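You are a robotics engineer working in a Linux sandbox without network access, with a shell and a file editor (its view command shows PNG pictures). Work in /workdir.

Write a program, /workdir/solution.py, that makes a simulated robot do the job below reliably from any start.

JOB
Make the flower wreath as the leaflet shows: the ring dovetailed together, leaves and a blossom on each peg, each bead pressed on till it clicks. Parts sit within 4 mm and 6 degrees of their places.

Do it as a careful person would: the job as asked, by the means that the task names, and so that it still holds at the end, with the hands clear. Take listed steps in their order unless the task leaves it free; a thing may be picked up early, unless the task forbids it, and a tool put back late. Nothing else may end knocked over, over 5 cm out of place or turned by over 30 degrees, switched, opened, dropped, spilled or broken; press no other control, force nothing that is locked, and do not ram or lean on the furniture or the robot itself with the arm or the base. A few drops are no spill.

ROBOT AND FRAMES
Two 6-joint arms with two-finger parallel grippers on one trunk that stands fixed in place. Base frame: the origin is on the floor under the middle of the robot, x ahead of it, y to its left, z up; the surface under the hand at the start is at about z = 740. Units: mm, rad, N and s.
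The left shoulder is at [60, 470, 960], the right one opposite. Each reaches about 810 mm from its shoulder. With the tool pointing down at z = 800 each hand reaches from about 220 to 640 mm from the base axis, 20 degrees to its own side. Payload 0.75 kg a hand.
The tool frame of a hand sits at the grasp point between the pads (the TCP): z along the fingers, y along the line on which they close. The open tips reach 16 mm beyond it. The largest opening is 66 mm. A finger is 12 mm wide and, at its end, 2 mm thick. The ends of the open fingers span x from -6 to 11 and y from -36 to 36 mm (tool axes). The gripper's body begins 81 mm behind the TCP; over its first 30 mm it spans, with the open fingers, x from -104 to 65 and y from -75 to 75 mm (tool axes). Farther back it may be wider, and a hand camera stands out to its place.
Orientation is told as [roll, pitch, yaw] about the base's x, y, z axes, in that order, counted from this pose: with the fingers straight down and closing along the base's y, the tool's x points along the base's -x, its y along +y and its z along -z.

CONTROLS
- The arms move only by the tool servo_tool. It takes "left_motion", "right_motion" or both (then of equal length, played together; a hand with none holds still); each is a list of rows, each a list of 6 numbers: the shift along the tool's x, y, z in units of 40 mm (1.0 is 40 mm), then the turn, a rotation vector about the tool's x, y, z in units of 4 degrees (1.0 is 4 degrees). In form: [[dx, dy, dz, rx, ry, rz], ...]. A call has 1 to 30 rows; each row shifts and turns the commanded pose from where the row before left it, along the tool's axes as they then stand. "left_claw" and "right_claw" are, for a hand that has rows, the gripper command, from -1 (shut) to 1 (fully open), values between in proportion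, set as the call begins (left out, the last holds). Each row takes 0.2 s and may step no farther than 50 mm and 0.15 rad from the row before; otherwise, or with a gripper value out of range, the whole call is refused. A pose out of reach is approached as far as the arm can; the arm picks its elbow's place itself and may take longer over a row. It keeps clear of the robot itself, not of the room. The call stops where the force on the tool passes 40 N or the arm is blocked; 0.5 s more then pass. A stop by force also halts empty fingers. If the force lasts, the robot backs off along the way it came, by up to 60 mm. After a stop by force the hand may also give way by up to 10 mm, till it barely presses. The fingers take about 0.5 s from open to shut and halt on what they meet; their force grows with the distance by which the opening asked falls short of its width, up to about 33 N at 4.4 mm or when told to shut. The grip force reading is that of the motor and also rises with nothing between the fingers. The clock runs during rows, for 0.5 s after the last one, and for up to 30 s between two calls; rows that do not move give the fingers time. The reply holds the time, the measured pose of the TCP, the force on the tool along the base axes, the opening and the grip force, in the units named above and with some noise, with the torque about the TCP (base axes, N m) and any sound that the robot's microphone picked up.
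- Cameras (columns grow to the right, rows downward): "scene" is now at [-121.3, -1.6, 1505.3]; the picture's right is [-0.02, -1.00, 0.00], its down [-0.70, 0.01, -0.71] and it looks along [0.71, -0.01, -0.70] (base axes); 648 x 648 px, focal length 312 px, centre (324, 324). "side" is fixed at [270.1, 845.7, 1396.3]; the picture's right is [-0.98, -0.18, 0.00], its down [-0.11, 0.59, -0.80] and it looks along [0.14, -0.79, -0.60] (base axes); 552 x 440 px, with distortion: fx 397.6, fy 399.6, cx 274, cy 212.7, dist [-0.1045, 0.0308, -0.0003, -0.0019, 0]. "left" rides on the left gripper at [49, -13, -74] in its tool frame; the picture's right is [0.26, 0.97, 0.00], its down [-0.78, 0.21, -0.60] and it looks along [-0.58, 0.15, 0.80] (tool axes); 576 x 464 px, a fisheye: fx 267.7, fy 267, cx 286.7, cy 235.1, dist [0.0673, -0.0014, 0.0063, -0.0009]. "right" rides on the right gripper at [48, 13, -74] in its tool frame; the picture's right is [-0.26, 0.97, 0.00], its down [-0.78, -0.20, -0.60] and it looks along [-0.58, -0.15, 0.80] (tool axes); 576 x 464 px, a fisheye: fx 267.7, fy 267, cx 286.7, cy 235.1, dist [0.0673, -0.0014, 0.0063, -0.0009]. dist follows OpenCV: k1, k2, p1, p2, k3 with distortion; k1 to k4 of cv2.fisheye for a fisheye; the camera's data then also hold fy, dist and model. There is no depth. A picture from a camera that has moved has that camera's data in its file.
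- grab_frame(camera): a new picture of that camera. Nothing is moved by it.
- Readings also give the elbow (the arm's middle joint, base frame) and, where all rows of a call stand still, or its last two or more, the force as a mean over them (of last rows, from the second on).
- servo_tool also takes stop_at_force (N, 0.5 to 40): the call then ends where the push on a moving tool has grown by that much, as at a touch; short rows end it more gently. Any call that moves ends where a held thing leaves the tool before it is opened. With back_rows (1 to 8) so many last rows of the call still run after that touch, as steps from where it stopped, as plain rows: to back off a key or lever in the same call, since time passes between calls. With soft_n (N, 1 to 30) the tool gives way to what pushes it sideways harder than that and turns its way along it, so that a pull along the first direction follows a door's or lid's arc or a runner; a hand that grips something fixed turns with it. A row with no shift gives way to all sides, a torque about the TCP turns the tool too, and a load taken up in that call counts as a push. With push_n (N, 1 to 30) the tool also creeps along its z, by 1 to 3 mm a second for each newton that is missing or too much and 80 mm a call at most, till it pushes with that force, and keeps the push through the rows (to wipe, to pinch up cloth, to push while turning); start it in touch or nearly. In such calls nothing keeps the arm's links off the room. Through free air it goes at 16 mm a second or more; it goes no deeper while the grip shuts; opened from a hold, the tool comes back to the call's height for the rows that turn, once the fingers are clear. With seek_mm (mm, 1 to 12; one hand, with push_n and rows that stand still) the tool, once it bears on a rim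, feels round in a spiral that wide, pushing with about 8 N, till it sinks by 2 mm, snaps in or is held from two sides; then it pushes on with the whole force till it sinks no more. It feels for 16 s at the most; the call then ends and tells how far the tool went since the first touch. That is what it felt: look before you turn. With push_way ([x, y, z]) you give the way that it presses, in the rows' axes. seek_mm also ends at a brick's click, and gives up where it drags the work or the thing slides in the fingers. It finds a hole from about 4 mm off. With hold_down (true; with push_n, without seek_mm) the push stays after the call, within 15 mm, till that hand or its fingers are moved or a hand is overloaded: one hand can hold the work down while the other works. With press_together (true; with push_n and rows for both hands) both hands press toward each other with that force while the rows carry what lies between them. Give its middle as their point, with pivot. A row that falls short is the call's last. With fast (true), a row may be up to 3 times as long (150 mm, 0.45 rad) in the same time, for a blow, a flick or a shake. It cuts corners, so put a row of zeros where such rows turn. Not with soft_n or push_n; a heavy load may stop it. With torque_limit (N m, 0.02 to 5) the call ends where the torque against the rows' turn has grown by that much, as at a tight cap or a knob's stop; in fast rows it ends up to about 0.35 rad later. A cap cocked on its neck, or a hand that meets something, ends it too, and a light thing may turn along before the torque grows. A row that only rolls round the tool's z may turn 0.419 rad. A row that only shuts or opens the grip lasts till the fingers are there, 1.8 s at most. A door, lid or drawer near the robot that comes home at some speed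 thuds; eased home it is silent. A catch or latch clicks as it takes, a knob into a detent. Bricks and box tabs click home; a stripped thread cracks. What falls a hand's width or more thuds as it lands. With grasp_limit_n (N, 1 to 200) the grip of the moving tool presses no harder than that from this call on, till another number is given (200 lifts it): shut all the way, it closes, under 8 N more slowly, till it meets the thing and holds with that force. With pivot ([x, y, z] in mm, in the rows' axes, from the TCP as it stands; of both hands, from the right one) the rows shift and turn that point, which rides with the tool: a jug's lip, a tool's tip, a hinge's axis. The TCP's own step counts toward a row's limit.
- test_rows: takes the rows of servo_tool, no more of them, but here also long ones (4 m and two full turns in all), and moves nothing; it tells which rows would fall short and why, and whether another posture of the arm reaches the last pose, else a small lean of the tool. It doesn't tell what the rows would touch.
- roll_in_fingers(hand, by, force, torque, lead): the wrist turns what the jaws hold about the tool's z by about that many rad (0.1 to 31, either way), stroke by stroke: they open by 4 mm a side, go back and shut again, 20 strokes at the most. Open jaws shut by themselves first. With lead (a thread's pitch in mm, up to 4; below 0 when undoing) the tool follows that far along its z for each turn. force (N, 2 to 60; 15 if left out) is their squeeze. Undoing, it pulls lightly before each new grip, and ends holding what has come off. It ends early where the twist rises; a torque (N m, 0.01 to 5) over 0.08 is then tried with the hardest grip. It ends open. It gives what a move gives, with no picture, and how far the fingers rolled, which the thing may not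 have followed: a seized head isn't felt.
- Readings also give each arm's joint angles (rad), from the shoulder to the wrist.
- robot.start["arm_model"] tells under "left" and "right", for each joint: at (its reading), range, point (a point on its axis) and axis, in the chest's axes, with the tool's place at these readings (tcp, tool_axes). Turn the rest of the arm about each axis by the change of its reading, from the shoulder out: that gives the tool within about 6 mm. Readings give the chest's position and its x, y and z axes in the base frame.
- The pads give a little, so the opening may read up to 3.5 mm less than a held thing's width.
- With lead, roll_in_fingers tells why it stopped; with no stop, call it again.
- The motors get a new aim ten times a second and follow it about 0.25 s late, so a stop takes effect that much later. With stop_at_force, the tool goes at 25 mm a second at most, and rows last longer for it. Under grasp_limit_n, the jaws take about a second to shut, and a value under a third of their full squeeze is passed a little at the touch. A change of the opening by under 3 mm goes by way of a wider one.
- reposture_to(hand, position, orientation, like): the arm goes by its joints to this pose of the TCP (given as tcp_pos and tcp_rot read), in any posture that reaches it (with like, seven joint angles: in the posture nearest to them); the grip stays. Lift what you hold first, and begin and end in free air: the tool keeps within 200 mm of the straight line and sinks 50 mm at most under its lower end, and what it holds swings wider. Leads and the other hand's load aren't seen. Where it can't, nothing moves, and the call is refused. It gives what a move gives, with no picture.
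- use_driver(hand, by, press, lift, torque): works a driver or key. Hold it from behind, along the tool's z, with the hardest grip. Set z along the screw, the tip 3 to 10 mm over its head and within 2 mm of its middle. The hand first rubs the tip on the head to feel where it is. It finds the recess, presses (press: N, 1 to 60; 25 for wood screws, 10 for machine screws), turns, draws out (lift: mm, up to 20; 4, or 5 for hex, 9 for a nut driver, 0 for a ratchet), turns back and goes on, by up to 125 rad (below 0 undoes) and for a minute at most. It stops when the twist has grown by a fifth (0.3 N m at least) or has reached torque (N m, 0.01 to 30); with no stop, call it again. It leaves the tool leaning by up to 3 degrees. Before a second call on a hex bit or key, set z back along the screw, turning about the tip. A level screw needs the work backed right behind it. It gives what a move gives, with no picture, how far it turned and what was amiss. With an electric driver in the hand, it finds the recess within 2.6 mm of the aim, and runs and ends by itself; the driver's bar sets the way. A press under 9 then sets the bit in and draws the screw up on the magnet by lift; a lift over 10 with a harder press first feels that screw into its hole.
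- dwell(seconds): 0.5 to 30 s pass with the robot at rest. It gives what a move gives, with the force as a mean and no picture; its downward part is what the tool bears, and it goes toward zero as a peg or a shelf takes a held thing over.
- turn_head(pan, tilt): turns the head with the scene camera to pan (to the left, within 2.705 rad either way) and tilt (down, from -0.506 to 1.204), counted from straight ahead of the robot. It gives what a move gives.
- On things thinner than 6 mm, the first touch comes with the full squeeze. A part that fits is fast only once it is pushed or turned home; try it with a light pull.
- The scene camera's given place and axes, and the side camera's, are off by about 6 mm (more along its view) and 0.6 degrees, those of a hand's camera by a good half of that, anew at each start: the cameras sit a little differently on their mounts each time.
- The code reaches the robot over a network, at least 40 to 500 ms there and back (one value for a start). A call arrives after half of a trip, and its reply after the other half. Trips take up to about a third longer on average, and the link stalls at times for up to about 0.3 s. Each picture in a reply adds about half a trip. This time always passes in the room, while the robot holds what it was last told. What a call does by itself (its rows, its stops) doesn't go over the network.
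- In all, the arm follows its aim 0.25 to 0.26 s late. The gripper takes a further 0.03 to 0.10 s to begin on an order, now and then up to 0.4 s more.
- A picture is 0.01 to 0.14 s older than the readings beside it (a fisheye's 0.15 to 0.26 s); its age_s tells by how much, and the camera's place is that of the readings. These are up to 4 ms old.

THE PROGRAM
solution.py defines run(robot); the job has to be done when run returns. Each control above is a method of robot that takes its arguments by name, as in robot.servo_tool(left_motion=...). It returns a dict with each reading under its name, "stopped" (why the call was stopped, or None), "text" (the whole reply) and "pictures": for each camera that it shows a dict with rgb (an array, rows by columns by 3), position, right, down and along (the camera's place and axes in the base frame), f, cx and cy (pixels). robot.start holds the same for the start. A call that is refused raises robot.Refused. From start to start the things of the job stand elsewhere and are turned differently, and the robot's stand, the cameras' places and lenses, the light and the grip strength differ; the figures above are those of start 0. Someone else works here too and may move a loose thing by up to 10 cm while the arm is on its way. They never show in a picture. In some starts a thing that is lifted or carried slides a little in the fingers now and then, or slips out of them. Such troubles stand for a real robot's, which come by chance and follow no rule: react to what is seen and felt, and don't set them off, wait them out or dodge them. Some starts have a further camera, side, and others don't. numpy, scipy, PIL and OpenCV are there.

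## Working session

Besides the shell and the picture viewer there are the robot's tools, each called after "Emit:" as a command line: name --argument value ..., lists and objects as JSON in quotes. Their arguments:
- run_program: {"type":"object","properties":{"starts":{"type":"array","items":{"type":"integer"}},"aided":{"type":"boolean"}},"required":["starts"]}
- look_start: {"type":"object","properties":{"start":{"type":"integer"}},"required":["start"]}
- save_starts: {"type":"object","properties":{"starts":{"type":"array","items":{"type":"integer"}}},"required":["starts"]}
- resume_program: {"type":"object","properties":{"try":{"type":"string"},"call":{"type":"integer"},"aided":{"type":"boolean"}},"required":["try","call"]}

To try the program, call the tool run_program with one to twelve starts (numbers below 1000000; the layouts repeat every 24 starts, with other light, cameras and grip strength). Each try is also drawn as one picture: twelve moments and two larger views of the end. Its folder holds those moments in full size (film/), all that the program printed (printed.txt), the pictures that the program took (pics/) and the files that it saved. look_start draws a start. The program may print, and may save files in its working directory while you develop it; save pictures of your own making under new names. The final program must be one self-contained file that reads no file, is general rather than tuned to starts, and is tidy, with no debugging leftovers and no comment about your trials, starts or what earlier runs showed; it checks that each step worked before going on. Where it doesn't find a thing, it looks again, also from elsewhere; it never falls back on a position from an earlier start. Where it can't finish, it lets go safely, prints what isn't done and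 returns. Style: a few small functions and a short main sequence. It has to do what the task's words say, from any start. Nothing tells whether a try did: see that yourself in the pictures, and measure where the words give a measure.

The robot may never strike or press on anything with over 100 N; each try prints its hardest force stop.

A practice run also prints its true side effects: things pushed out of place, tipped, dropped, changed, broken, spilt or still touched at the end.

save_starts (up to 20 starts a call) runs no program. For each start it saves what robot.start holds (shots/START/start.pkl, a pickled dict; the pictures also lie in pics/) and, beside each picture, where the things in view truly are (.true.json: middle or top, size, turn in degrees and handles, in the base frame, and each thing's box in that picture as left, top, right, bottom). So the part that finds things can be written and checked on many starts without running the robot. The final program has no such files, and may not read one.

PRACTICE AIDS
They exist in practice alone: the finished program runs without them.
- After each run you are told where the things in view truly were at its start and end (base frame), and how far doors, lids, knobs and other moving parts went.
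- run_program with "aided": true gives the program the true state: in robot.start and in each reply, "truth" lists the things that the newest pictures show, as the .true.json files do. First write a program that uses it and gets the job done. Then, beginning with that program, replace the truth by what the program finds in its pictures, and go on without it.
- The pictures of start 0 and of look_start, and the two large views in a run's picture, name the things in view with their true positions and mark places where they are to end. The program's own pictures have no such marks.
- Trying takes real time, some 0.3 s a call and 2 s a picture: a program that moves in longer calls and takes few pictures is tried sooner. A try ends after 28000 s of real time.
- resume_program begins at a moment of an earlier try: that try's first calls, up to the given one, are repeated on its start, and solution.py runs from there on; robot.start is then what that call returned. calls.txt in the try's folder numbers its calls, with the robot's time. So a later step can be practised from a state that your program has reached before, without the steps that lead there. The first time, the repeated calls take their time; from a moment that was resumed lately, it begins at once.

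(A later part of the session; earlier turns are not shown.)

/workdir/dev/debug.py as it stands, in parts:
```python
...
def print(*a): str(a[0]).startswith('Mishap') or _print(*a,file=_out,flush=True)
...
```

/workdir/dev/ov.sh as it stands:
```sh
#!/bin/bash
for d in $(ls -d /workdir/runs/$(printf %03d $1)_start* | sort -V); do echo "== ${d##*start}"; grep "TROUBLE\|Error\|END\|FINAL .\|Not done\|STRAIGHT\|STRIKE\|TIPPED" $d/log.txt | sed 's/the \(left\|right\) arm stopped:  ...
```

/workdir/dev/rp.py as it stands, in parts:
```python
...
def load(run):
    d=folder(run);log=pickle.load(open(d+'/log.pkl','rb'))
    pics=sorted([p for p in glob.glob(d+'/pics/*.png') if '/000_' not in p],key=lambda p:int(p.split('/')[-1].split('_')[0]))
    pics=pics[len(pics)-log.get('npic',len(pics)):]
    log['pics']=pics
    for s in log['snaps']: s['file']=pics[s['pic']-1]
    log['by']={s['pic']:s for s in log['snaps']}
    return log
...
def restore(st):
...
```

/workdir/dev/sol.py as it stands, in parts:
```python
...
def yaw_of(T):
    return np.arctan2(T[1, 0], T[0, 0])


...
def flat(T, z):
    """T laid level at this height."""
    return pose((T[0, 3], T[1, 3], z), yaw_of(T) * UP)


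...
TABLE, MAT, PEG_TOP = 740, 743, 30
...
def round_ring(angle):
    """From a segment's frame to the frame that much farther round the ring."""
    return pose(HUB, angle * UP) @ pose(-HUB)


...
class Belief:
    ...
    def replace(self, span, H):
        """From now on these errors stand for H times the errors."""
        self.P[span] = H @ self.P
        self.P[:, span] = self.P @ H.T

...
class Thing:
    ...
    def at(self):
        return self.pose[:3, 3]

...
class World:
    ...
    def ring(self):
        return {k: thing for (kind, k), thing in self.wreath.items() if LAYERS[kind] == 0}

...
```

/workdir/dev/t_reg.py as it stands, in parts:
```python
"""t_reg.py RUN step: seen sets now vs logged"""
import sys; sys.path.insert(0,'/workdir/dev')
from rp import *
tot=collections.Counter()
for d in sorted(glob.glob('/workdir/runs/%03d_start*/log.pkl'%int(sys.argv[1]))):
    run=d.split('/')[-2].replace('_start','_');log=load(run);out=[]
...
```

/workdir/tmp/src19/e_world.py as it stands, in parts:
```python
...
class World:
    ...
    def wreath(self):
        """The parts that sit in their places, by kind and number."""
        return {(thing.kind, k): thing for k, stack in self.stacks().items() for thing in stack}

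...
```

Emit:
run_program --starts '[73,75,82,84,85,86,87,88,89,90,91,92]' --aided true

```text
start 73: the program ran to its end; ended at 1480 s after 807 calls; force stops 0; side effects: none; picture: runs/027_start73/film.png
truly, at the start (base frame, mm): bow segment middle [478.0, 39.0, 756.0], turned -76.0 degrees; ring segment middle [494.0, 188.0, 763.0], turned 102.0 degrees; leaf spray middle [598.0, -174.0, 762.0], turned -92.0 degrees; felt blossom middle [522.0, -365.0, 763.0], turned -69.0 degrees; ring segment middle [511.0, 553.0, 755.0], turned -177.0 degrees; leaf spray middle [518.0, -171.0, 762.0], turned -92.0 degrees; felt blossom middle [580.0, -287.0, 763.0], turned -46.0 degrees; ring segment middle [400.0, 543.0, 762.0], turned 85.0 degrees; leaf spray middle [439.0, -167.0, 762.0], turned -92.0 degrees; felt blossom middle [474.0, -282.0, 763.0], turned -23.0 degrees; ring segment middle [581.0, 86.0, 758.0], turned -86.0 degrees; leaf spray middle [359.0, -164.0, 762.0], turned -92.0 degrees; felt blossom middle [420.0, -360.0, 763.0], turned 0.0 degrees; ring segment middle [351.0, 197.0, 764.0], turned -96.0 degrees; leaf spray middle [400.0, 416.0, 762.0], turned 0.0 degrees; felt blossom middle [368.0, -278.0, 763.0], turned 23.0 degrees
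truly, at the end (base frame, mm): bow segment middle [524.0, 114.0, 756.0], turned -50.0 degrees; ring segment middle [460.0, -37.0, 758.0], turned -170.0 degrees; leaf spray middle [536.0, 19.0, 755.0], turned -110.0 degrees; felt blossom middle [538.0, 19.0, 760.0], turned -109.0 degrees; ring segment middle [363.0, 86.0, 758.0], turned 70.0 degrees; leaf spray middle [464.0, -41.0, 755.0], turned -170.0 degrees; felt blossom middle [356.0, 86.0, 760.0], turned 71.0 degrees; ring segment middle [376.0, -3.0, 758.0], turned 130.0 degrees; leaf spray middle [358.0, 85.0, 755.0], turned -110.0 degrees; felt blossom middle [374.0, -10.0, 760.0], turned -158.0 degrees; ring segment middle [531.0, 19.0, 758.0], turned -110.0 degrees; leaf spray middle [375.0, -8.0, 755.0], turned 130.0 degrees; felt blossom middle [464.0, -42.0, 760.0], turned -170.0 degrees; ring segment middle [434.0, 141.0, 758.0], turned 10.0 degrees; leaf spray middle [430.0, 146.0, 755.0], turned -170.0 degrees; felt blossom middle [431.0, 144.0, 760.0], turned -134.0 degrees

start 75: the program ran to its end; ended at 1583 s after 785 calls; force stops 0; side effects: none; picture: runs/027_start75/film.png
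truly, at the start (base frame, mm): bow segment middle [457.0, -40.0, 756.0], turned -3.0 degrees; ring segment middle [565.0, 16.0, 758.0], turned -93.0 degrees; leaf spray middle [583.0, -235.0, 762.0], turned -90.0 degrees; felt blossom middle [517.0, -430.0, 763.0], turned -67.0 degrees; ring segment middle [595.0, 174.0, 765.0], turned -22.0 degrees; leaf spray middle [503.0, -235.0, 762.0], turned -90.0 degrees; felt blossom middle [571.0, -349.0, 763.0], turned -44.0 degrees; ring segment middle [634.0, 480.0, 761.0], turned 7.0 degrees; leaf spray middle [424.0, -236.0, 762.0], turned -90.0 degrees; felt blossom middle [465.0, -349.0, 763.0], turned -21.0 degrees; ring segment middle [427.0, 176.0, 765.0], turned -143.0 degrees; leaf spray middle [344.0, -237.0, 762.0], turned -90.0 degrees; felt blossom middle [415.0, -429.0, 763.0], turned 2.0 degrees; ring segment middle [409.0, 278.0, 765.0], turned 0.0 degrees; leaf spray middle [400.0, 366.0, 762.0], turned 0.0 degrees; felt blossom middle [358.0, -350.0, 763.0], turned 25.0 degrees
truly, at the end (base frame, mm): bow segment middle [517.0, 78.0, 756.0], turned -39.0 degrees; ring segment middle [423.0, 87.0, 758.0], turned 21.0 degrees; leaf spray middle [544.0, -12.0, 755.0], turned -102.0 degrees; felt blossom middle [542.0, -12.0, 760.0], turned 115.0 degrees; ring segment middle [539.0, -14.0, 758.0], turned -100.0 degrees; leaf spray middle [390.0, -71.0, 755.0], turned 140.0 degrees; felt blossom middle [356.0, 19.0, 760.0], turned 79.0 degrees; ring segment middle [479.0, -82.0, 758.0], turned -159.0 degrees; leaf spray middle [357.0, 18.0, 755.0], turned 79.0 degrees; felt blossom middle [391.0, -71.0, 760.0], turned -75.0 degrees; ring segment middle [391.0, -66.0, 758.0], turned 140.0 degrees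; leaf spray middle [483.0, -86.0, 755.0], turned 21.0 degrees; felt blossom middle [481.0, -84.0, 760.0], turned 54.0 degrees; ring segment middle [363.0, 19.0, 758.0], turned 79.0 degrees; leaf spray middle [419.0, 91.0, 755.0], turned -159.0 degrees; felt blossom middle [420.0, 90.0, 760.0], turned -123.0 degrees

start 82: the program ran to its end; ended at 1446 s after 839 calls; force stops 0; side effects: none; picture: runs/027_start82/film.png
truly, at the start (base frame, mm): bow segment middle [468.0, -12.0, 756.0], turned -43.0 degrees; ring segment middle [616.0, 152.0, 764.0], turned -79.0 degrees; leaf spray middle [617.0, -213.0, 762.0], turned -91.0 degrees; felt blossom middle [545.0, -406.0, 763.0], turned -68.0 degrees; ring segment middle [565.0, 278.0, 765.0], turned 0.0 degrees; leaf spray middle [537.0, -211.0, 762.0], turned -91.0 degrees; felt blossom middle [601.0, -326.0, 763.0], turned -45.0 degrees; ring segment middle [565.0, 358.0, 765.0], turned 0.0 degrees; leaf spray middle [457.0, -210.0, 762.0], turned -91.0 degrees; felt blossom middle [495.0, -324.0, 763.0], turned -22.0 degrees; ring segment middle [498.0, 138.0, 762.0], turned 162.0 degrees; leaf spray middle [377.0, -209.0, 762.0], turned -91.0 degrees; felt blossom middle [443.0, -403.0, 763.0], turned 1.0 degrees; ring segment middle [370.0, 241.0, 765.0], turned 90.0 degrees; leaf spray middle [400.0, 366.0, 762.0], turned 0.0 degrees; felt blossom middle [389.0, -322.0, 763.0], turned 24.0 degrees
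truly, at the end (base frame, mm): bow segment middle [507.0, -84.0, 756.0], turned -147.0 degrees; ring segment middle [545.0, 2.0, 758.0], turned -88.0 degrees; leaf spray middle [404.0, 83.0, 755.0], turned -148.0 degrees; felt blossom middle [412.0, -85.0, 760.0], turned 151.0 degrees; ring segment middle [410.0, 80.0, 758.0], turned 32.0 degrees; leaf spray middle [549.0, 5.0, 755.0], turned -87.0 degrees; felt blossom middle [502.0, 85.0, 760.0], turned -101.0 degrees; ring segment middle [365.0, 0.0, 758.0], turned 93.0 degrees; leaf spray middle [361.0, -2.0, 755.0], turned 93.0 degrees; felt blossom middle [406.0, 82.0, 760.0], turned -112.0 degrees; ring segment middle [412.0, -78.0, 758.0], turned 152.0 degrees; leaf spray middle [412.0, -84.0, 755.0], turned -27.0 degrees; felt blossom middle [362.0, -3.0, 760.0], turned -122.0 degrees; ring segment middle [499.0, 80.0, 758.0], turned -29.0 degrees; leaf spray middle [500.0, 86.0, 755.0], turned 153.0 degrees; felt blossom middle [551.0, 5.0, 760.0], turned -87.0 degrees

start 84: the program ran to its end; ended at 1519 s after 796 calls; force stops 0; side effects: none; picture: runs/027_start84/film.png
truly, at the start (base frame, mm): bow segment middle [550.0, -10.0, 756.0], turned 6.0 degrees; ring segment middle [569.0, 148.0, 764.0], turned 116.0 degrees; leaf spray middle [558.0, -248.0, 762.0], turned -90.0 degrees; felt blossom middle [488.0, -442.0, 763.0], turned -67.0 degrees; ring segment middle [515.0, 278.0, 765.0], turned 0.0 degrees; leaf spray middle [478.0, -248.0, 762.0], turned -90.0 degrees; felt blossom middle [543.0, -362.0, 763.0], turned -44.0 degrees; ring segment middle [592.0, 497.0, 761.0], turned -116.0 degrees; leaf spray middle [398.0, -247.0, 762.0], turned -90.0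 degrees; felt blossom middle [438.0, -361.0, 763.0], turned -21.0 degrees; ring segment middle [373.0, 498.0, 755.0], turned -176.0 degrees; leaf spray middle [318.0, -247.0, 762.0], turned -90.0 degrees; felt blossom middle [386.0, -440.0, 763.0], turned 2.0 degrees; ring segment middle [410.0, 79.0, 758.0], turned -122.0 degrees; leaf spray middle [350.0, 366.0, 762.0], turned 0.0 degrees; felt blossom middle [331.0, -360.0, 763.0], turned 25.0 degrees
truly, at the end (base frame, mm): bow segment middle [349.0, 87.0, 756.0], turned 33.0 degrees; ring segment middle [447.0, -75.0, 758.0], turned -148.0 degrees; leaf spray middle [451.0, -78.0, 755.0], turned -148.0 degrees; felt blossom middle [443.0, 86.0, 760.0], turned 117.0 degrees; ring segment middle [445.0, 82.0, 758.0], turned -27.0 degrees; leaf spray middle [356.0, -82.0, 755.0], turned -27.0 degrees; felt blossom middle [356.0, -81.0, 760.0], turned 10.0 degrees; ring segment middle [356.0, -78.0, 758.0], turned 153.0 degrees; leaf spray middle [304.0, -3.0, 755.0], turned 92.0 degrees; felt blossom middle [452.0, -79.0, 760.0], turned -148.0 degrees; ring segment middle [309.0, -1.0, 758.0], turned 92.0 degrees; leaf spray middle [496.0, 7.0, 755.0], turned 93.0 degrees; felt blossom middle [497.0, 7.0, 760.0], turned -87.0 degrees; ring segment middle [491.0, 4.0, 758.0], turned -87.0 degrees; leaf spray middle [445.0, 87.0, 755.0], turned 152.0 degrees; felt blossom middle [307.0, -2.0, 760.0], turned -52.0 degrees

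start 85: the program ran to its end; ended at 1304 s after 733 calls; force stops 0; side effects: none; picture: runs/027_start85/film.png
truly, at the start (base frame, mm): bow segment middle [550.0, -76.0, 756.0], turned -17.0 degrees; ring segment middle [565.0, 198.0, 765.0], turned 0.0 degrees; leaf spray middle [604.0, -213.0, 762.0], turned -90.0 degrees; felt blossom middle [537.0, -407.0, 763.0], turned -67.0 degrees; ring segment middle [389.0, 43.0, 758.0], turned 122.0 degrees; leaf spray middle [524.0, -213.0, 762.0], turned -90.0 degrees; felt blossom middle [591.0, -326.0, 763.0], turned -44.0 degrees; ring segment middle [642.0, 347.0, 765.0], turned -89.0 degrees; leaf spray middle [445.0, -214.0, 762.0], turned -90.0 degrees; felt blossom middle [486.0, -327.0, 763.0], turned -21.0 degrees; ring segment middle [544.0, 354.0, 765.0], turned 92.0 degrees; leaf spray middle [365.0, -214.0, 762.0], turned -90.0 degrees; felt blossom middle [436.0, -407.0, 763.0], turned 2.0 degrees; ring segment middle [409.0, 278.0, 765.0], turned 0.0 degrees; leaf spray middle [400.0, 366.0, 762.0], turned 0.0 degrees; felt blossom middle [379.0, -327.0, 763.0], turned 25.0 degrees
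truly, at the end (base frame, mm): bow segment middle [512.0, 76.0, 756.0], turned -40.0 degrees; ring segment middle [358.0, 18.0, 758.0], turned 79.0 degrees; leaf spray middle [540.0, -14.0, 755.0], turned -100.0 degrees; felt blossom middle [542.0, -15.0, 760.0], turned -99.0 degrees; ring segment middle [387.0, -68.0, 758.0], turned 140.0 degrees; leaf spray middle [385.0, -73.0, 755.0], turned -40.0 degrees; felt blossom middle [352.0, 18.0, 760.0], turned 8.0 degrees; ring segment middle [535.0, -16.0, 758.0], turned -100.0 degrees; leaf spray middle [352.0, 16.0, 755.0], turned 79.0 degrees; felt blossom middle [386.0, -74.0, 760.0], turned -151.0 degrees; ring segment middle [418.0, 86.0, 758.0], turned 21.0 degrees; leaf spray middle [480.0, -88.0, 755.0], turned 22.0 degrees; felt blossom middle [480.0, -89.0, 760.0], turned -159.0 degrees; ring segment middle [476.0, -84.0, 758.0], turned -159.0 degrees; leaf spray middle [414.0, 89.0, 755.0], turned -158.0 degrees; felt blossom middle [413.0, 88.0, 760.0], turned 165.0 degrees

start 86: the program ran to its end; ended at 1340 s after 767 calls; force stops 0; side effects: none; picture: runs/027_start86/film.png
truly, at the start (base frame, mm): bow segment middle [544.0, -95.0, 756.0], turned -112.0 degrees; ring segment middle [353.0, -97.0, 758.0], turned 20.0 degrees; leaf spray middle [605.0, -300.0, 762.0], turned -90.0 degrees; felt blossom middle [537.0, -494.0, 763.0], turned -67.0 degrees; ring segment middle [387.0, 72.0, 765.0], turned 3.0 degrees; leaf spray middle [525.0, -300.0, 762.0], turned -90.0 degrees; felt blossom middle [591.0, -414.0, 763.0], turned -44.0 degrees; ring segment middle [690.0, 249.0, 755.0], turned -83.0 degrees; leaf spray middle [445.0, -300.0, 762.0], turned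 -90.0 degrees; felt blossom middle [486.0, -413.0, 763.0], turned -21.0 degrees; ring segment middle [534.0, 47.0, 763.0], turned -151.0 degrees; leaf spray middle [365.0, -300.0, 762.0], turned -90.0 degrees; felt blossom middle [435.0, -493.0, 763.0], turned 2.0 degrees; ring segment middle [478.0, 412.0, 761.0], turned -81.0 degrees; leaf spray middle [400.0, 266.0, 762.0], turned 0.0 degrees; felt blossom middle [379.0, -413.0, 763.0], turned 25.0 degrees
truly, at the end (base frame, mm): bow segment middle [548.0, -104.0, 756.0], turned -99.0 degrees; ring segment middle [481.0, -171.0, 758.0], turned -160.0 degrees; leaf spray middle [390.0, -159.0, 755.0], turned -39.0 degrees; felt blossom middle [482.0, -173.0, 760.0], turned 55.0 degrees; ring segment middle [421.0, -1.0, 758.0], turned 20.0 degrees; leaf spray middle [485.0, -174.0, 755.0], turned 20.0 degrees; felt blossom middle [416.0, 5.0, 760.0], turned 20.0 degrees; ring segment middle [391.0, -153.0, 758.0], turned 140.0 degrees; leaf spray middle [356.0, -70.0, 755.0], turned -100.0 degrees; felt blossom middle [358.0, -71.0, 760.0], turned -136.0 degrees; ring segment middle [509.0, -18.0, 758.0], turned -39.0 degrees; leaf spray middle [416.0, 3.0, 755.0], turned 21.0 degrees; felt blossom middle [390.0, -157.0, 760.0], turned -3.0 degrees; ring segment middle [362.0, -68.0, 758.0], turned 80.0 degrees; leaf spray middle [510.0, -13.0, 755.0], turned 141.0 degrees; felt blossom middle [510.0, -14.0, 760.0], turned 176.0 degrees

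start 87: the program ran to its end; ended at 1462 s after 753 calls; force stops 0; side effects: none; picture: runs/027_start87/film.png
truly, at the start (base frame, mm): bow segment middle [503.0, 5.0, 756.0], turned 179.0 degrees; ring segment middle [704.0, 253.0, 755.0], turned 75.0 degrees; leaf spray middle [614.0, -317.0, 762.0], turned -92.0 degrees; felt blossom middle [538.0, -509.0, 763.0], turned -69.0 degrees; ring segment middle [565.0, 178.0, 765.0], turned 0.0 degrees; leaf spray middle [534.0, -314.0, 762.0], turned -92.0 degrees; felt blossom middle [596.0, -430.0, 763.0], turned -46.0 degrees; ring segment middle [526.0, 424.0, 755.0], turned -172.0 degrees; leaf spray middle [454.0, -311.0, 762.0], turned -92.0 degrees; felt blossom middle [490.0, -426.0, 763.0], turned -23.0 degrees; ring segment middle [409.0, 98.0, 765.0], turned 0.0 degrees; leaf spray middle [374.0, -308.0, 762.0], turned -92.0 degrees; felt blossom middle [436.0, -504.0, 763.0], turned 0.0 degrees; ring segment middle [409.0, 178.0, 765.0], turned 0.0 degrees; leaf spray middle [400.0, 266.0, 762.0], turned 0.0 degrees; felt blossom middle [384.0, -421.0, 763.0], turned 23.0 degrees
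truly, at the end (base frame, mm): bow segment middle [547.0, -106.0, 756.0], turned -100.0 degrees; ring segment middle [478.0, -170.0, 758.0], turned -162.0 degrees; leaf spray middle [390.0, -154.0, 755.0], turned -42.0 degrees; felt blossom middle [481.0, -173.0, 760.0], turned 54.0 degrees; ring segment middle [512.0, -17.0, 758.0], turned -43.0 degrees; leaf spray middle [482.0, -174.0, 755.0], turned 19.0 degrees; felt blossom middle [420.0, 10.0, 760.0], turned 19.0 degrees; ring segment middle [424.0, 4.0, 758.0], turned 19.0 degrees; leaf spray middle [359.0, -64.0, 755.0], turned -102.0 degrees; felt blossom middle [356.0, -64.0, 760.0], turned 79.0 degrees; ring segment middle [391.0, -149.0, 758.0], turned 138.0 degrees; leaf spray middle [420.0, 8.0, 755.0], turned 19.0 degrees; felt blossom middle [389.0, -153.0, 760.0], turned -7.0 degrees; ring segment middle [364.0, -62.0, 758.0], turned 79.0 degrees; leaf spray middle [513.0, -12.0, 755.0], turned 138.0 degrees; felt blossom middle [513.0, -12.0, 760.0], turned 173.0 degrees

start 88: the program ran to its end; ended at 1425 s after 862 calls; force stops 0; side effects: none; picture: runs/027_start88/film.png
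truly, at the start (base frame, mm): bow segment middle [468.0, -30.0, 756.0], turned -67.0 degrees; ring segment middle [597.0, 205.0, 765.0], turned -1.0 degrees; leaf spray middle [632.0, -215.0, 762.0], turned -90.0 degrees; felt blossom middle [563.0, -409.0, 763.0], turned -67.0 degrees; ring segment middle [598.0, 285.0, 765.0], turned -1.0 degrees; leaf spray middle [552.0, -215.0, 762.0], turned -90.0 degrees; felt blossom middle [618.0, -328.0, 763.0], turned -44.0 degrees; ring segment middle [619.0, 66.0, 758.0], turned 166.0 degrees; leaf spray middle [472.0, -214.0, 762.0], turned -90.0 degrees; felt blossom middle [512.0, -328.0, 763.0], turned -21.0 degrees; ring segment middle [407.0, 185.0, 765.0], turned -77.0 degrees; leaf spray middle [392.0, -214.0, 762.0], turned -90.0 degrees; felt blossom middle [461.0, -407.0, 763.0], turned 2.0 degrees; ring segment middle [442.0, 287.0, 765.0], turned -1.0 degrees; leaf spray middle [434.0, 375.0, 762.0], turned -1.0 degrees; felt blossom middle [406.0, -328.0, 763.0], turned 25.0 degrees
truly, at the end (base frame, mm): bow segment middle [571.0, 59.0, 756.0], turned -57.0 degrees; ring segment middle [486.0, -81.0, 758.0], turned -179.0 degrees; leaf spray middle [570.0, -36.0, 755.0], turned -119.0 degrees; felt blossom middle [572.0, -37.0, 760.0], turned -118.0 degrees; ring segment middle [565.0, -36.0, 758.0], turned -119.0 degrees; leaf spray middle [404.0, -40.0, 755.0], turned -58.0 degrees; felt blossom middle [399.0, 56.0, 760.0], turned 62.0 degrees; ring segment middle [406.0, 54.0, 758.0], turned 62.0 degrees; leaf spray middle [401.0, 54.0, 755.0], turned -118.0 degrees; felt blossom middle [405.0, -39.0, 760.0], turned -23.0 degrees; ring segment middle [484.0, 99.0, 758.0], turned 1.0 degrees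; leaf spray middle [488.0, -85.0, 755.0], turned 2.0 degrees; felt blossom middle [487.0, -87.0, 760.0], turned -178.0 degrees; ring segment middle [407.0, -36.0, 758.0], turned 122.0 degrees; leaf spray middle [481.0, 104.0, 755.0], turned -178.0 degrees; felt blossom middle [480.0, 102.0, 760.0], turned 146.0 degrees

start 89: the program ran to its end; ended at 1347 s after 775 calls; force stops 0; side effects: none; picture: runs/027_start89/film.png
truly, at the start (base frame, mm): bow segment middle [470.0, -65.0, 756.0], turned 32.0 degrees; ring segment middle [517.0, 87.0, 758.0], turned 120.0 degrees; leaf spray middle [603.0, -244.0, 762.0], turned -87.0 degrees; felt blossom middle [544.0, -441.0, 763.0], turned -64.0 degrees; ring segment middle [699.0, 354.0, 755.0], turned -80.0 degrees; leaf spray middle [523.0, -247.0, 762.0], turned -87.0 degrees; felt blossom middle [595.0, -358.0, 763.0], turned -41.0 degrees; ring segment middle [460.0, 490.0, 755.0], turned 1.0 degrees; leaf spray middle [443.0, -251.0, 762.0], turned -87.0 degrees; felt blossom middle [489.0, -362.0, 763.0], turned -18.0 degrees; ring segment middle [412.0, 124.0, 763.0], turned -88.0 degrees; leaf spray middle [363.0, -255.0, 762.0], turned -87.0 degrees; felt blossom middle [442.0, -444.0, 763.0], turned 5.0 degrees; ring segment middle [409.0, 278.0, 765.0], turned 0.0 degrees; leaf spray middle [400.0, 366.0, 762.0], turned 0.0 degrees; felt blossom middle [383.0, -367.0, 763.0], turned 28.0 degrees
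truly, at the end (base frame, mm): bow segment middle [495.0, -87.0, 756.0], turned -150.0 degrees; ring segment middle [538.0, -2.0, 758.0], turned -91.0 degrees; leaf spray middle [400.0, 81.0, 755.0], turned -150.0 degrees; felt blossom middle [399.0, -81.0, 760.0], turned 6.0 degrees; ring segment middle [405.0, 78.0, 758.0], turned 30.0 degrees; leaf spray middle [400.0, -83.0, 755.0], turned 150.0 degrees; felt blossom middle [497.0, 81.0, 760.0], turned -101.0 degrees; ring segment middle [357.0, 2.0, 758.0], turned 90.0 degrees; leaf spray middle [352.0, -1.0, 755.0], turned 90.0 degrees; felt blossom middle [398.0, 80.0, 760.0], turned 102.0 degrees; ring segment middle [495.0, 77.0, 758.0], turned -29.0 degrees; leaf spray middle [543.0, 1.0, 755.0], turned 90.0 degrees; felt blossom middle [353.0, -3.0, 760.0], turned -127.0 degrees; ring segment middle [400.0, -77.0, 758.0], turned 150.0 degrees; leaf spray middle [495.0, 82.0, 755.0], turned 151.0 degrees; felt blossom middle [546.0, 0.0, 760.0], turned -91.0 degrees

start 90: the program ran to its end; ended at 1703 s after 873 calls; force stops 0; side effects: none; picture: runs/027_start90/film.png
truly, at the start (base frame, mm): bow segment middle [658.0, -105.0, 756.0], turned -88.0 degrees; ring segment middle [616.0, 189.0, 765.0], turned 130.0 degrees; leaf spray middle [664.0, -277.0, 762.0], turned -93.0 degrees; felt blossom middle [585.0, -467.0, 763.0], turned -70.0 degrees; ring segment middle [427.0, -56.0, 758.0], turned -29.0 degrees; leaf spray middle [585.0, -272.0, 762.0], turned -93.0 degrees; felt blossom middle [644.0, -389.0, 763.0], turned -47.0 degrees; ring segment middle [630.0, 56.0, 758.0], turned 165.0 degrees; leaf spray middle [505.0, -267.0, 762.0], turned -93.0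 degrees; felt blossom middle [539.0, -383.0, 763.0], turned -24.0 degrees; ring segment middle [483.0, 110.0, 765.0], turned 126.0 degrees; leaf spray middle [425.0, -262.0, 762.0], turned -93.0 degrees; felt blossom middle [483.0, -459.0, 763.0], turned -1.0 degrees; ring segment middle [437.0, 464.0, 755.0], turned -142.0 degrees; leaf spray middle [450.0, 316.0, 762.0], turned 0.0 degrees; felt blossom middle [432.0, -376.0, 763.0], turned 22.0 degrees
truly, at the end (base frame, mm): bow segment middle [600.0, -32.0, 756.0], turned -90.0 degrees; ring segment middle [452.0, -105.0, 758.0], turned 151.0 degrees; leaf spray middle [452.0, 54.0, 755.0], turned -152.0 degrees; felt blossom middle [548.0, -109.0, 760.0], turned -7.0 degrees; ring segment middle [543.0, -108.0, 758.0], turned -151.0 degrees; leaf spray middle [547.0, -111.0, 755.0], turned -151.0 degrees; felt blossom middle [451.0, 52.0, 760.0], turned 173.0 degrees; ring segment middle [548.0, 47.0, 758.0], turned -29.0 degrees; leaf spray middle [404.0, -28.0, 755.0], turned -90.0 degrees; felt blossom middle [404.0, -27.0, 760.0], turned -55.0 degrees; ring segment middle [456.0, 51.0, 758.0], turned 28.0 degrees; leaf spray middle [452.0, -110.0, 755.0], turned -29.0 degrees; felt blossom middle [450.0, -112.0, 760.0], turned 151.0 degrees; ring segment middle [408.0, -25.0, 758.0], turned 90.0 degrees; leaf spray middle [548.0, 53.0, 755.0], turned 151.0 degrees; felt blossom middle [549.0, 52.0, 760.0], turned -102.0 degrees

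start 91: the program ran to its end; ended at 1437 s after 879 calls; force stops 0; side effects: none; picture: runs/027_start91/film.png
truly, at the start (base frame, mm): bow segment middle [444.0, -26.0, 756.0], turned 5.0 degrees; ring segment middle [725.0, 324.0, 761.0], turned 94.0 degrees; leaf spray middle [635.0, -288.0, 762.0], turned -89.0 degrees; felt blossom middle [570.0, -483.0, 763.0], turned -66.0 degrees; ring segment middle [634.0, 184.0, 765.0], turned 11.0 degrees; leaf spray middle [555.0, -289.0, 762.0], turned -89.0 degrees; felt blossom middle [623.0, -402.0, 763.0], turned -43.0 degrees; ring segment middle [615.0, 308.0, 765.0], turned 0.0 degrees; leaf spray middle [475.0, -290.0, 762.0], turned -89.0 degrees; felt blossom middle [517.0, -403.0, 763.0], turned -20.0 degrees; ring segment middle [589.0, 77.0, 762.0], turned -147.0 degrees; leaf spray middle [395.0, -291.0, 762.0], turned -89.0 degrees; felt blossom middle [468.0, -483.0, 763.0], turned 3.0 degrees; ring segment middle [450.0, 219.0, 765.0], turned 175.0 degrees; leaf spray middle [450.0, 316.0, 762.0], turned 0.0 degrees; felt blossom middle [411.0, -404.0, 763.0], turned 26.0 degrees
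truly, at the end (base frame, mm): bow segment middle [605.0, -35.0, 756.0], turned -90.0 degrees; ring segment middle [548.0, -111.0, 758.0], turned -151.0 degrees; leaf spray middle [458.0, 49.0, 755.0], turned -150.0 degrees; felt blossom middle [555.0, -113.0, 760.0], turned -77.0 degrees; ring segment middle [553.0, 44.0, 758.0], turned -30.0 degrees; leaf spray middle [456.0, -114.0, 755.0], turned 151.0 degrees; felt blossom middle [458.0, 51.0, 760.0], turned 29.0 degrees; ring segment middle [463.0, 46.0, 758.0], turned 29.0 degrees; leaf spray middle [409.0, -32.0, 755.0], turned 88.0 degrees; felt blossom middle [409.0, -35.0, 760.0], turned 161.0 degrees; ring segment middle [457.0, -109.0, 758.0], turned 151.0 degrees; leaf spray middle [553.0, -114.0, 755.0], turned 29.0 degrees; felt blossom middle [455.0, -116.0, 760.0], turned 152.0 degrees; ring segment middle [414.0, -30.0, 758.0], turned 89.0 degrees; leaf spray middle [553.0, 49.0, 755.0], turned 151.0 degrees; felt blossom middle [556.0, 49.0, 760.0], turned -102.0 degrees

start 92: the program ran to its end; ended at 1410 s after 835 calls; force stops 0; side effects: none; picture: runs/027_start92/film.png
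truly, at the start (base frame, mm): bow segment middle [596.0, -40.0, 756.0], turned 179.0 degrees; ring segment middle [627.0, 488.0, 760.0], turned 3.0 degrees; leaf spray middle [585.0, -223.0, 762.0], turned -87.0 degrees; felt blossom middle [528.0, -421.0, 763.0], turned -64.0 degrees; ring segment middle [688.0, 297.0, 755.0], turned -82.0 degrees; leaf spray middle [506.0, -227.0, 762.0], turned -87.0 degrees; felt blossom middle [578.0, -337.0, 763.0], turned -41.0 degrees; ring segment middle [437.0, 525.0, 755.0], turned -76.0 degrees; leaf spray middle [426.0, -232.0, 762.0], turned -87.0 degrees; felt blossom middle [472.0, -342.0, 763.0], turned -18.0 degrees; ring segment middle [464.0, 4.0, 758.0], turned 127.0 degrees; leaf spray middle [346.0, -236.0, 762.0], turned -87.0 degrees; felt blossom middle [426.0, -425.0, 763.0], turned 5.0 degrees; ring segment middle [320.0, 132.0, 763.0], turned 80.0 degrees; leaf spray middle [400.0, 366.0, 762.0], turned 0.0 degrees; felt blossom middle [366.0, -348.0, 763.0], turned 28.0 degrees
truly, at the end (base frame, mm): bow segment middle [530.0, 52.0, 756.0], turned -59.0 degrees; ring segment middle [368.0, 48.0, 758.0], turned 62.0 degrees; leaf spray middle [447.0, -94.0, 755.0], turned -179.0 degrees; felt blossom middle [525.0, -44.0, 760.0], turned 98.0 degrees; ring segment middle [445.0, -89.0, 758.0], turned -179.0 degrees; leaf spray middle [362.0, 47.0, 755.0], turned -118.0 degrees; felt blossom middle [361.0, 49.0, 760.0], turned 62.0 degrees; ring segment middle [367.0, -43.0, 758.0], turned 121.0 degrees; leaf spray middle [364.0, -47.0, 755.0], turned 121.0 degrees; felt blossom middle [366.0, -48.0, 760.0], turned -94.0 degrees; ring segment middle [522.0, -44.0, 758.0], turned -118.0 degrees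; leaf spray middle [527.0, -44.0, 755.0], turned 62.0 degrees; felt blossom middle [447.0, -95.0, 760.0], turned -179.0 degrees; ring segment middle [445.0, 93.0, 758.0], turned 1.0 degrees; leaf spray middle [443.0, 97.0, 755.0], turned -177.0 degrees; felt blossom middle [444.0, 96.0, 760.0], turned -142.0 degrees
```

```bash
cd /workdir; cp -r src tmp/src27; bash dev/ov.sh 27; grep -c "heard: snap" runs/027_start*/log.txt | tr '\n' ' '; grep "heard" runs/027_start*/log.txt | grep -v snap | cut -c1-120; ls runs/027_start73 runs/027_start73/film
```

```text
== 73
1260 the bead lies otherwise than planned [handle, grasp, confirm]
1479 END calls 807 pics 175 cpu 99
== 75
 567 STRIKE se0 (547.6 326.5 750.1 y119.4 t0.1)
1097 the held thing left the tool [thread, hover, travel]
1103 STRIKE pu0 (506.9 -223.6 807.6 y153.7 t14.1)
1583 FINAL pu4 0.7 -0.1 3;
1583 END calls 785 pics 172 cpu 89
== 82
1318 STRIKE bl1 (402.6 -79.6 757.1 y-112.9 t0.1)
1318 STRAIGHTEN bl1
1339 the grasp of the blue failed [straighten, handle, grasp]
1343 STRAIGHTEN bl1
1345 the blue lies otherwise than planned [advance, straighten, handle, grasp, confirm]
1358 STRIKE le3 (410.9 -85.2 753.5 y157.2 t0.4)
1358 STRAIGHTEN le3
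1378 STRAIGHTEN bl1
1446 END calls 839 pics 177 cpu 109
== 84
 170 the bow does not show where it was [handle, grasp, confirm, expect, miss]
 175 STRIKE bo0 (551.2 -18.0 742.6 y95.8 t0.8)
 363 the held thing left the tool [handle, set_down, travel]
 369 STRIKE se2 (574.5 140.5 780.4 y-154.7 t6.0)
1519 END calls 796 pics 170 cpu 100
== 85
 969 the bead does not show where it was [handle, grasp, confirm, expect, miss]
 974 STRIKE be0 (588.1 140.4 750.1 y-0.0 t0.0)
1304 FINAL pi3 0.6 0.1 3;
1304 END calls 733 pics 162 cpu 85
== 86
1340 END calls 767 pics 167 cpu 93
== 87
1462 END calls 753 pics 166 cpu 93
== 88
 475 the held thing left the tool [dovetail, hover, travel]
 480 STRIKE se2 (471.3 203.8 825.6 y38.1 t23.8)
1425 END calls 862 pics 179 cpu 93
== 89
1347 END calls 775 pics 167 cpu 93
== 90
 102 STRIKE se3 (616.8 181.2 750.9 y-140.1 t0.3)
 997 the held thing left the tool [thread, hover, travel]
1052 STRIKE pu1 (590.0 -148.4 801.7 y82.7 t1.6)
1703 END calls 873 pics 182 cpu 103
== 91
 134 STRIKE se2 (635.7 183.9 749.3 y100.2 t0.7)
1437 END calls 879 pics 182 cpu 101
== 92
1410 END calls 835 pics 182 cpu 106
runs/027_start73/log.txt:5 runs/027_start75/log.txt:5 runs/027_start82/log.txt:6 runs/027_start84/log.txt:5 runs/027_start85/log.txt:5 runs/027_start86/log.txt:5 runs/027_start87/log.txt:5 runs/027_start88/log.txt:5 runs/027_start89/log.txt:5 runs/027_start90/log.txt:5 runs/027_start91/log.txt:5 runs/027_start92/log.txt:5 runs/027_start82/log.txt:1057 TEXT heard: pop
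runs/027_start73:
calls.txt
film
film.png
log.pkl
log.txt
pics
printed.txt
solution.py

runs/027_start73/film:
00_0s.png
01_37s.png
02_100s.png
03_159s.png
04_227s.png
05_362s.png
06_507s.png
07_776s.png
08_916s.png
09_1073s.png
10_1323s.png
11_1480s.png
```

View /workdir/runs/027_start90/film.png

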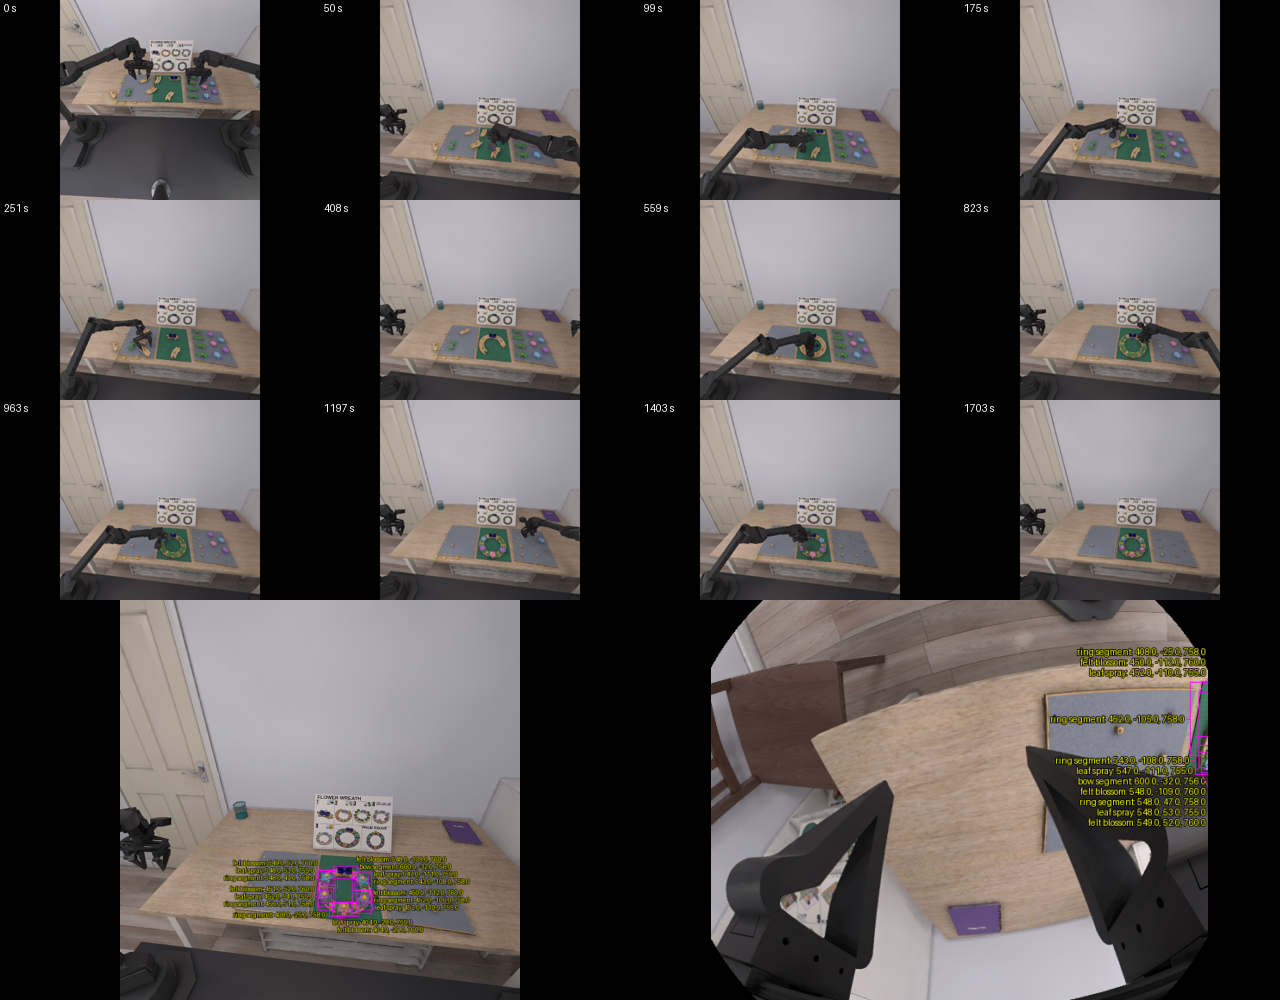

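```bash
cd /workdir && cat > dev/endfit.py <<'E'
import sys; sys.path.insert(0,'/workdir/dev')
from rp import *
for d in sorted(sum([glob.glob('/workdir/runs/%03d_start*/log.pkl'%int(r)) for r in sys.argv[1:]],[])):
    run=d.split('/')[-2].replace('_start','_');log=load(run);s=log['snaps'][-1];w=restore(s['post']);ring=w.ring()
    if len(w.wreath)<21: continue
    B=flat(ring[0].T,MAT)
    dev=[norm((inv(B@round_ring(k*pi/3))@t.T)[:2,3]) for (kind,k),t in w.wreath.items() if kind!='bead']
    P=np.array([ring[k].at[:2] for k in range(6)])@(1,1j);c=P.mean();rot=((P-c)*np.exp(-1j*np.arange(6)*pi/3)).mean()
    yaws=[np.degrees(np.angle(np.exp(1j*(yaw_of(ring[k].T)-k*pi/3))/rot)) for k in range(6)]
    tr=s['truth'];bow=[a for a in tr if 'bow' in a['name']];seg=[a for a in tr if 'ring seg' in a['name']]
    key=[k for k in bow[0] if 'turn' in k or 'yaw' in k][0]
    ty=np.mean([(bow[0][key]-a[key]+30)%60-30 for a in seg])
    print(run,'vs bow max %.1f'%max(dev),'R %.1f'%abs(rot),'fit max %.1f'%abs(P-c-95*rot/abs(rot)*np.exp(1j*np.arange(6)*pi/3)).max(),'yaws',np.round(yaws,1),'true bow yaw %.1f'%ty)
print(bow[0])
E
python3 dev/endfit.py 25 27; python3 - <<'E'
import cv2
i=cv2.imread('/workdir/runs/027_start88/film.png')[800:980,200:460]
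cv2.imwrite('/workdir/tmp/m.png',cv2.resize(i,None,fx=4,fy=4,interpolation=cv2.INTER_CUBIC))
E
```

```text
025_37 vs bow max 2.4 R 95.7 fit max 1.1 yaws [ 0.3 -0.6 -0.5 -0.  -0.2  0.3] true bow yaw 0.2
025_38 vs bow max 2.3 R 95.0 fit max 0.9 yaws [ 0.1  0.8 -0.8 -0.4  0.5 -0.3] true bow yaw 0.2
025_39 vs bow max 2.3 R 95.3 fit max 1.5 yaws [ 0.3  0.2  0.6 -0.6 -0.4  0.3] true bow yaw -0.2
025_40 vs bow max 2.0 R 95.3 fit max 0.9 yaws [-0.4 -0.4 -0.1  0.1 -0.   0.7] true bow yaw -0.6
025_41 vs bow max 2.8 R 95.4 fit max 1.4 yaws [ 0.4 -0.1 -0.5 -0.4  0.4  0.3] true bow yaw 0.4
025_42 vs bow max 3.3 R 95.6 fit max 1.4 yaws [ 0.4 -0.1 -0.7  0.4 -0.1  0. ] true bow yaw 0.4
025_43 vs bow max 1.9 R 95.3 fit max 0.9 yaws [-0.2  0.5 -1.   0.8 -0.2 -0. ] true bow yaw 1.0
025_44 vs bow max 1.8 R 95.2 fit max 0.5 yaws [ 0.4 -0.1 -0.3 -0.3  0.4 -0.3] true bow yaw -0.2
025_45 vs bow max 5.7 R 95.7 fit max 1.5 yaws [ 1.1 -0.5 -0.2  0.6  0.5 -1.4] true bow yaw 1.6
025_46 vs bow max 1.9 R 95.5 fit max 0.9 yaws [ 0.2 -0.6  0.5 -0.5 -0.1  0.4] true bow yaw 0.8
025_47 vs bow max 5.7 R 95.5 fit max 1.4 yaws [ 1.1  0.1 -0.3  0.  -0.2 -0.7] true bow yaw 1.8
027_73 vs bow max 1.6 R 95.2 fit max 0.9 yaws [ 0.3  0.1  0.2 -0.2 -0.4 -0.1] true bow yaw 0.0
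027_75 vs bow max 3.0 R 95.2 fit max 1.3 yaws [ 0.4  0.7 -1.2  0.3  0.4 -1. ] true bow yaw 0.8
027_82 vs bow max 2.0 R 95.3 fit max 1.3 yaws [-0.   0.4 -0.9  0.1  0.2  0.3] true bow yaw 1.0
027_84 vs bow max 2.0 R 95.7 fit max 1.3 yaws [ 0.2 -0.3  0.6 -0.5 -0.3  0.2] true bow yaw 0.4
027_85 vs bow max 2.1 R 95.2 fit max 1.0 yaws [-0.2  0.8 -1.2 -0.4  0.8 -0.1] true bow yaw -0.2
027_86 vs bow max 3.8 R 95.1 fit max 0.7 yaws [ 0.9  0.4 -0.5 -0.5 -0.2 -0.6] true bow yaw 0.8
027_87 vs bow max 5.4 R 95.1 fit max 1.2 yaws [ 1.1 -1.   0.1  0.6 -0.8 -0.1] true bow yaw 1.8
027_88 vs bow max 5.4 R 95.3 fit max 1.2 yaws [ 1.4 -0.6 -0.4 -0.  -0.5 -0.5] true bow yaw 1.6
027_89 vs bow max 1.9 R 95.2 fit max 0.8 yaws [ 0.5 -0.8  0.9 -0.2 -0.3 -0.1] true bow yaw 0.0
027_90 vs bow max 3.5 R 95.6 fit max 1.9 yaws [ 0.2  0.9 -1.4  0.3  0.4 -0.5] true bow yaw 0.2
027_91 vs bow max 3.6 R 95.3 fit max 1.5 yaws [-0.5  1.2 -0.4 -1.3  1.3 -0.2] true bow yaw 0.4
027_92 vs bow max 2.6 R 95.1 fit max 1.1 yaws [-0.3 -0.1  0.8 -0.7 -0.4  1.1] true bow yaw -0.4
{'name': 'bow segment', 'centre': [530.0, 52.0, 756.0], 'size': [120.0, 70.0, 26.0], 'yaw': -59.0, 'tilt': 0, 'foot_top_z': [743.0, 769.0]}
```

View /workdir/tmp/m.png

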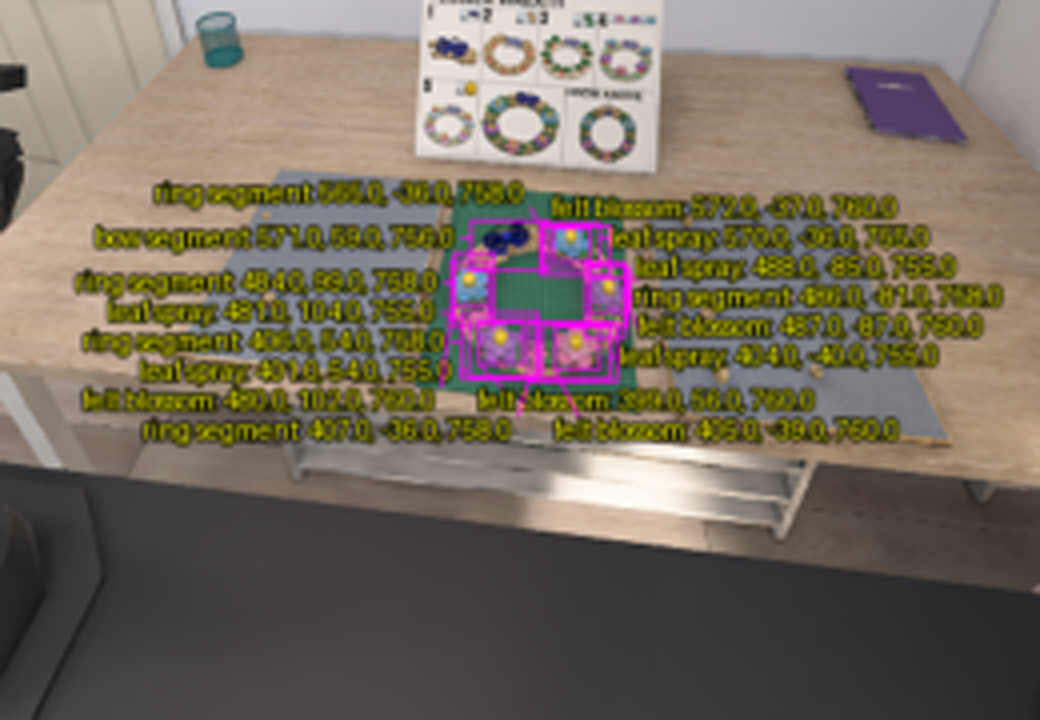

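```bash
cd /workdir && python3 - <<'E'
import cv2,numpy as np,json,glob
i=cv2.imread('/workdir/start0/pics/000_side.png');j=cv2.imread('/workdir/start0/pics/000_left.png')
print(i.shape,j.shape)
a=cv2.resize(i[100:330,60:360],None,fx=2.6,fy=2.6,interpolation=cv2.INTER_CUBIC);b=cv2.resize(j[0:230,150:450],None,fx=2.6,fy=2.6,interpolation=cv2.INTER_CUBIC)
cv2.imwrite('/workdir/tmp/m.png',np.hstack([a,b]))
f=glob.glob('/workdir/shots/0/pics/*scene*.true.json');t=json.load(open(f[0]));print(type(t),len(t));print(str(t)[:900])
import pickle
s=pickle.load(open('runs/027_start88/log.pkl','rb'))['snaps'][-1]
print(set(k for a in s['truth'] for k in a))
E
```

```text
(440, 552, 3) (464, 576, 3)
<class 'dict'> 2
{'time_s': 0.0, 'things': [{'name': 'bow segment', 'centre': [606.0, -138.0, 756.0], 'size': [120.0, 70.0, 26.0], 'yaw': -94.0, 'tilt': 0, 'foot_top_z': [743.0, 769.0], 'box': [344, 324, 380, 339]}, {'name': 'ring segment', 'centre': [329.0, -119.0, 758.0], 'size': [120.0, 52.0, 30.0], 'yaw': -81.0, 'tilt': 0, 'foot_top_z': [743.0, 773.0], 'box': [344, 394, 388, 415]}, {'name': 'leaf spray', 'centre': [618.0, -307.0, 762.0], 'size': [94.0, 44.0, 4.0], 'yaw': -90.0, 'tilt': 0, 'foot_top_z': [760.0, 764.0], 'box': [398, 320, 412, 330]}, {'name': 'felt blossom', 'centre': [549.0, -501.0, 763.0], 'size': [53.0, 52.0, 6.0], 'yaw': -67.0, 'tilt': 0, 'foot_top_z': [760.0, 766.0], 'box': [468, 333, 487, 346]}, {'name': 'ring segment', 'centre': [393.0, 422.0, 755.0], 'size': [120.0, 52.0, 30.0], 'yaw': 101.0, 'tilt': 0, 'foot_top_z': [740.0, 770.0], 'box': [153, 378, 197, 398]}, {'name': 'leaf s
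{'size', 'tilt', 'centre', 'name', 'yaw', 'foot_top_z'}
```

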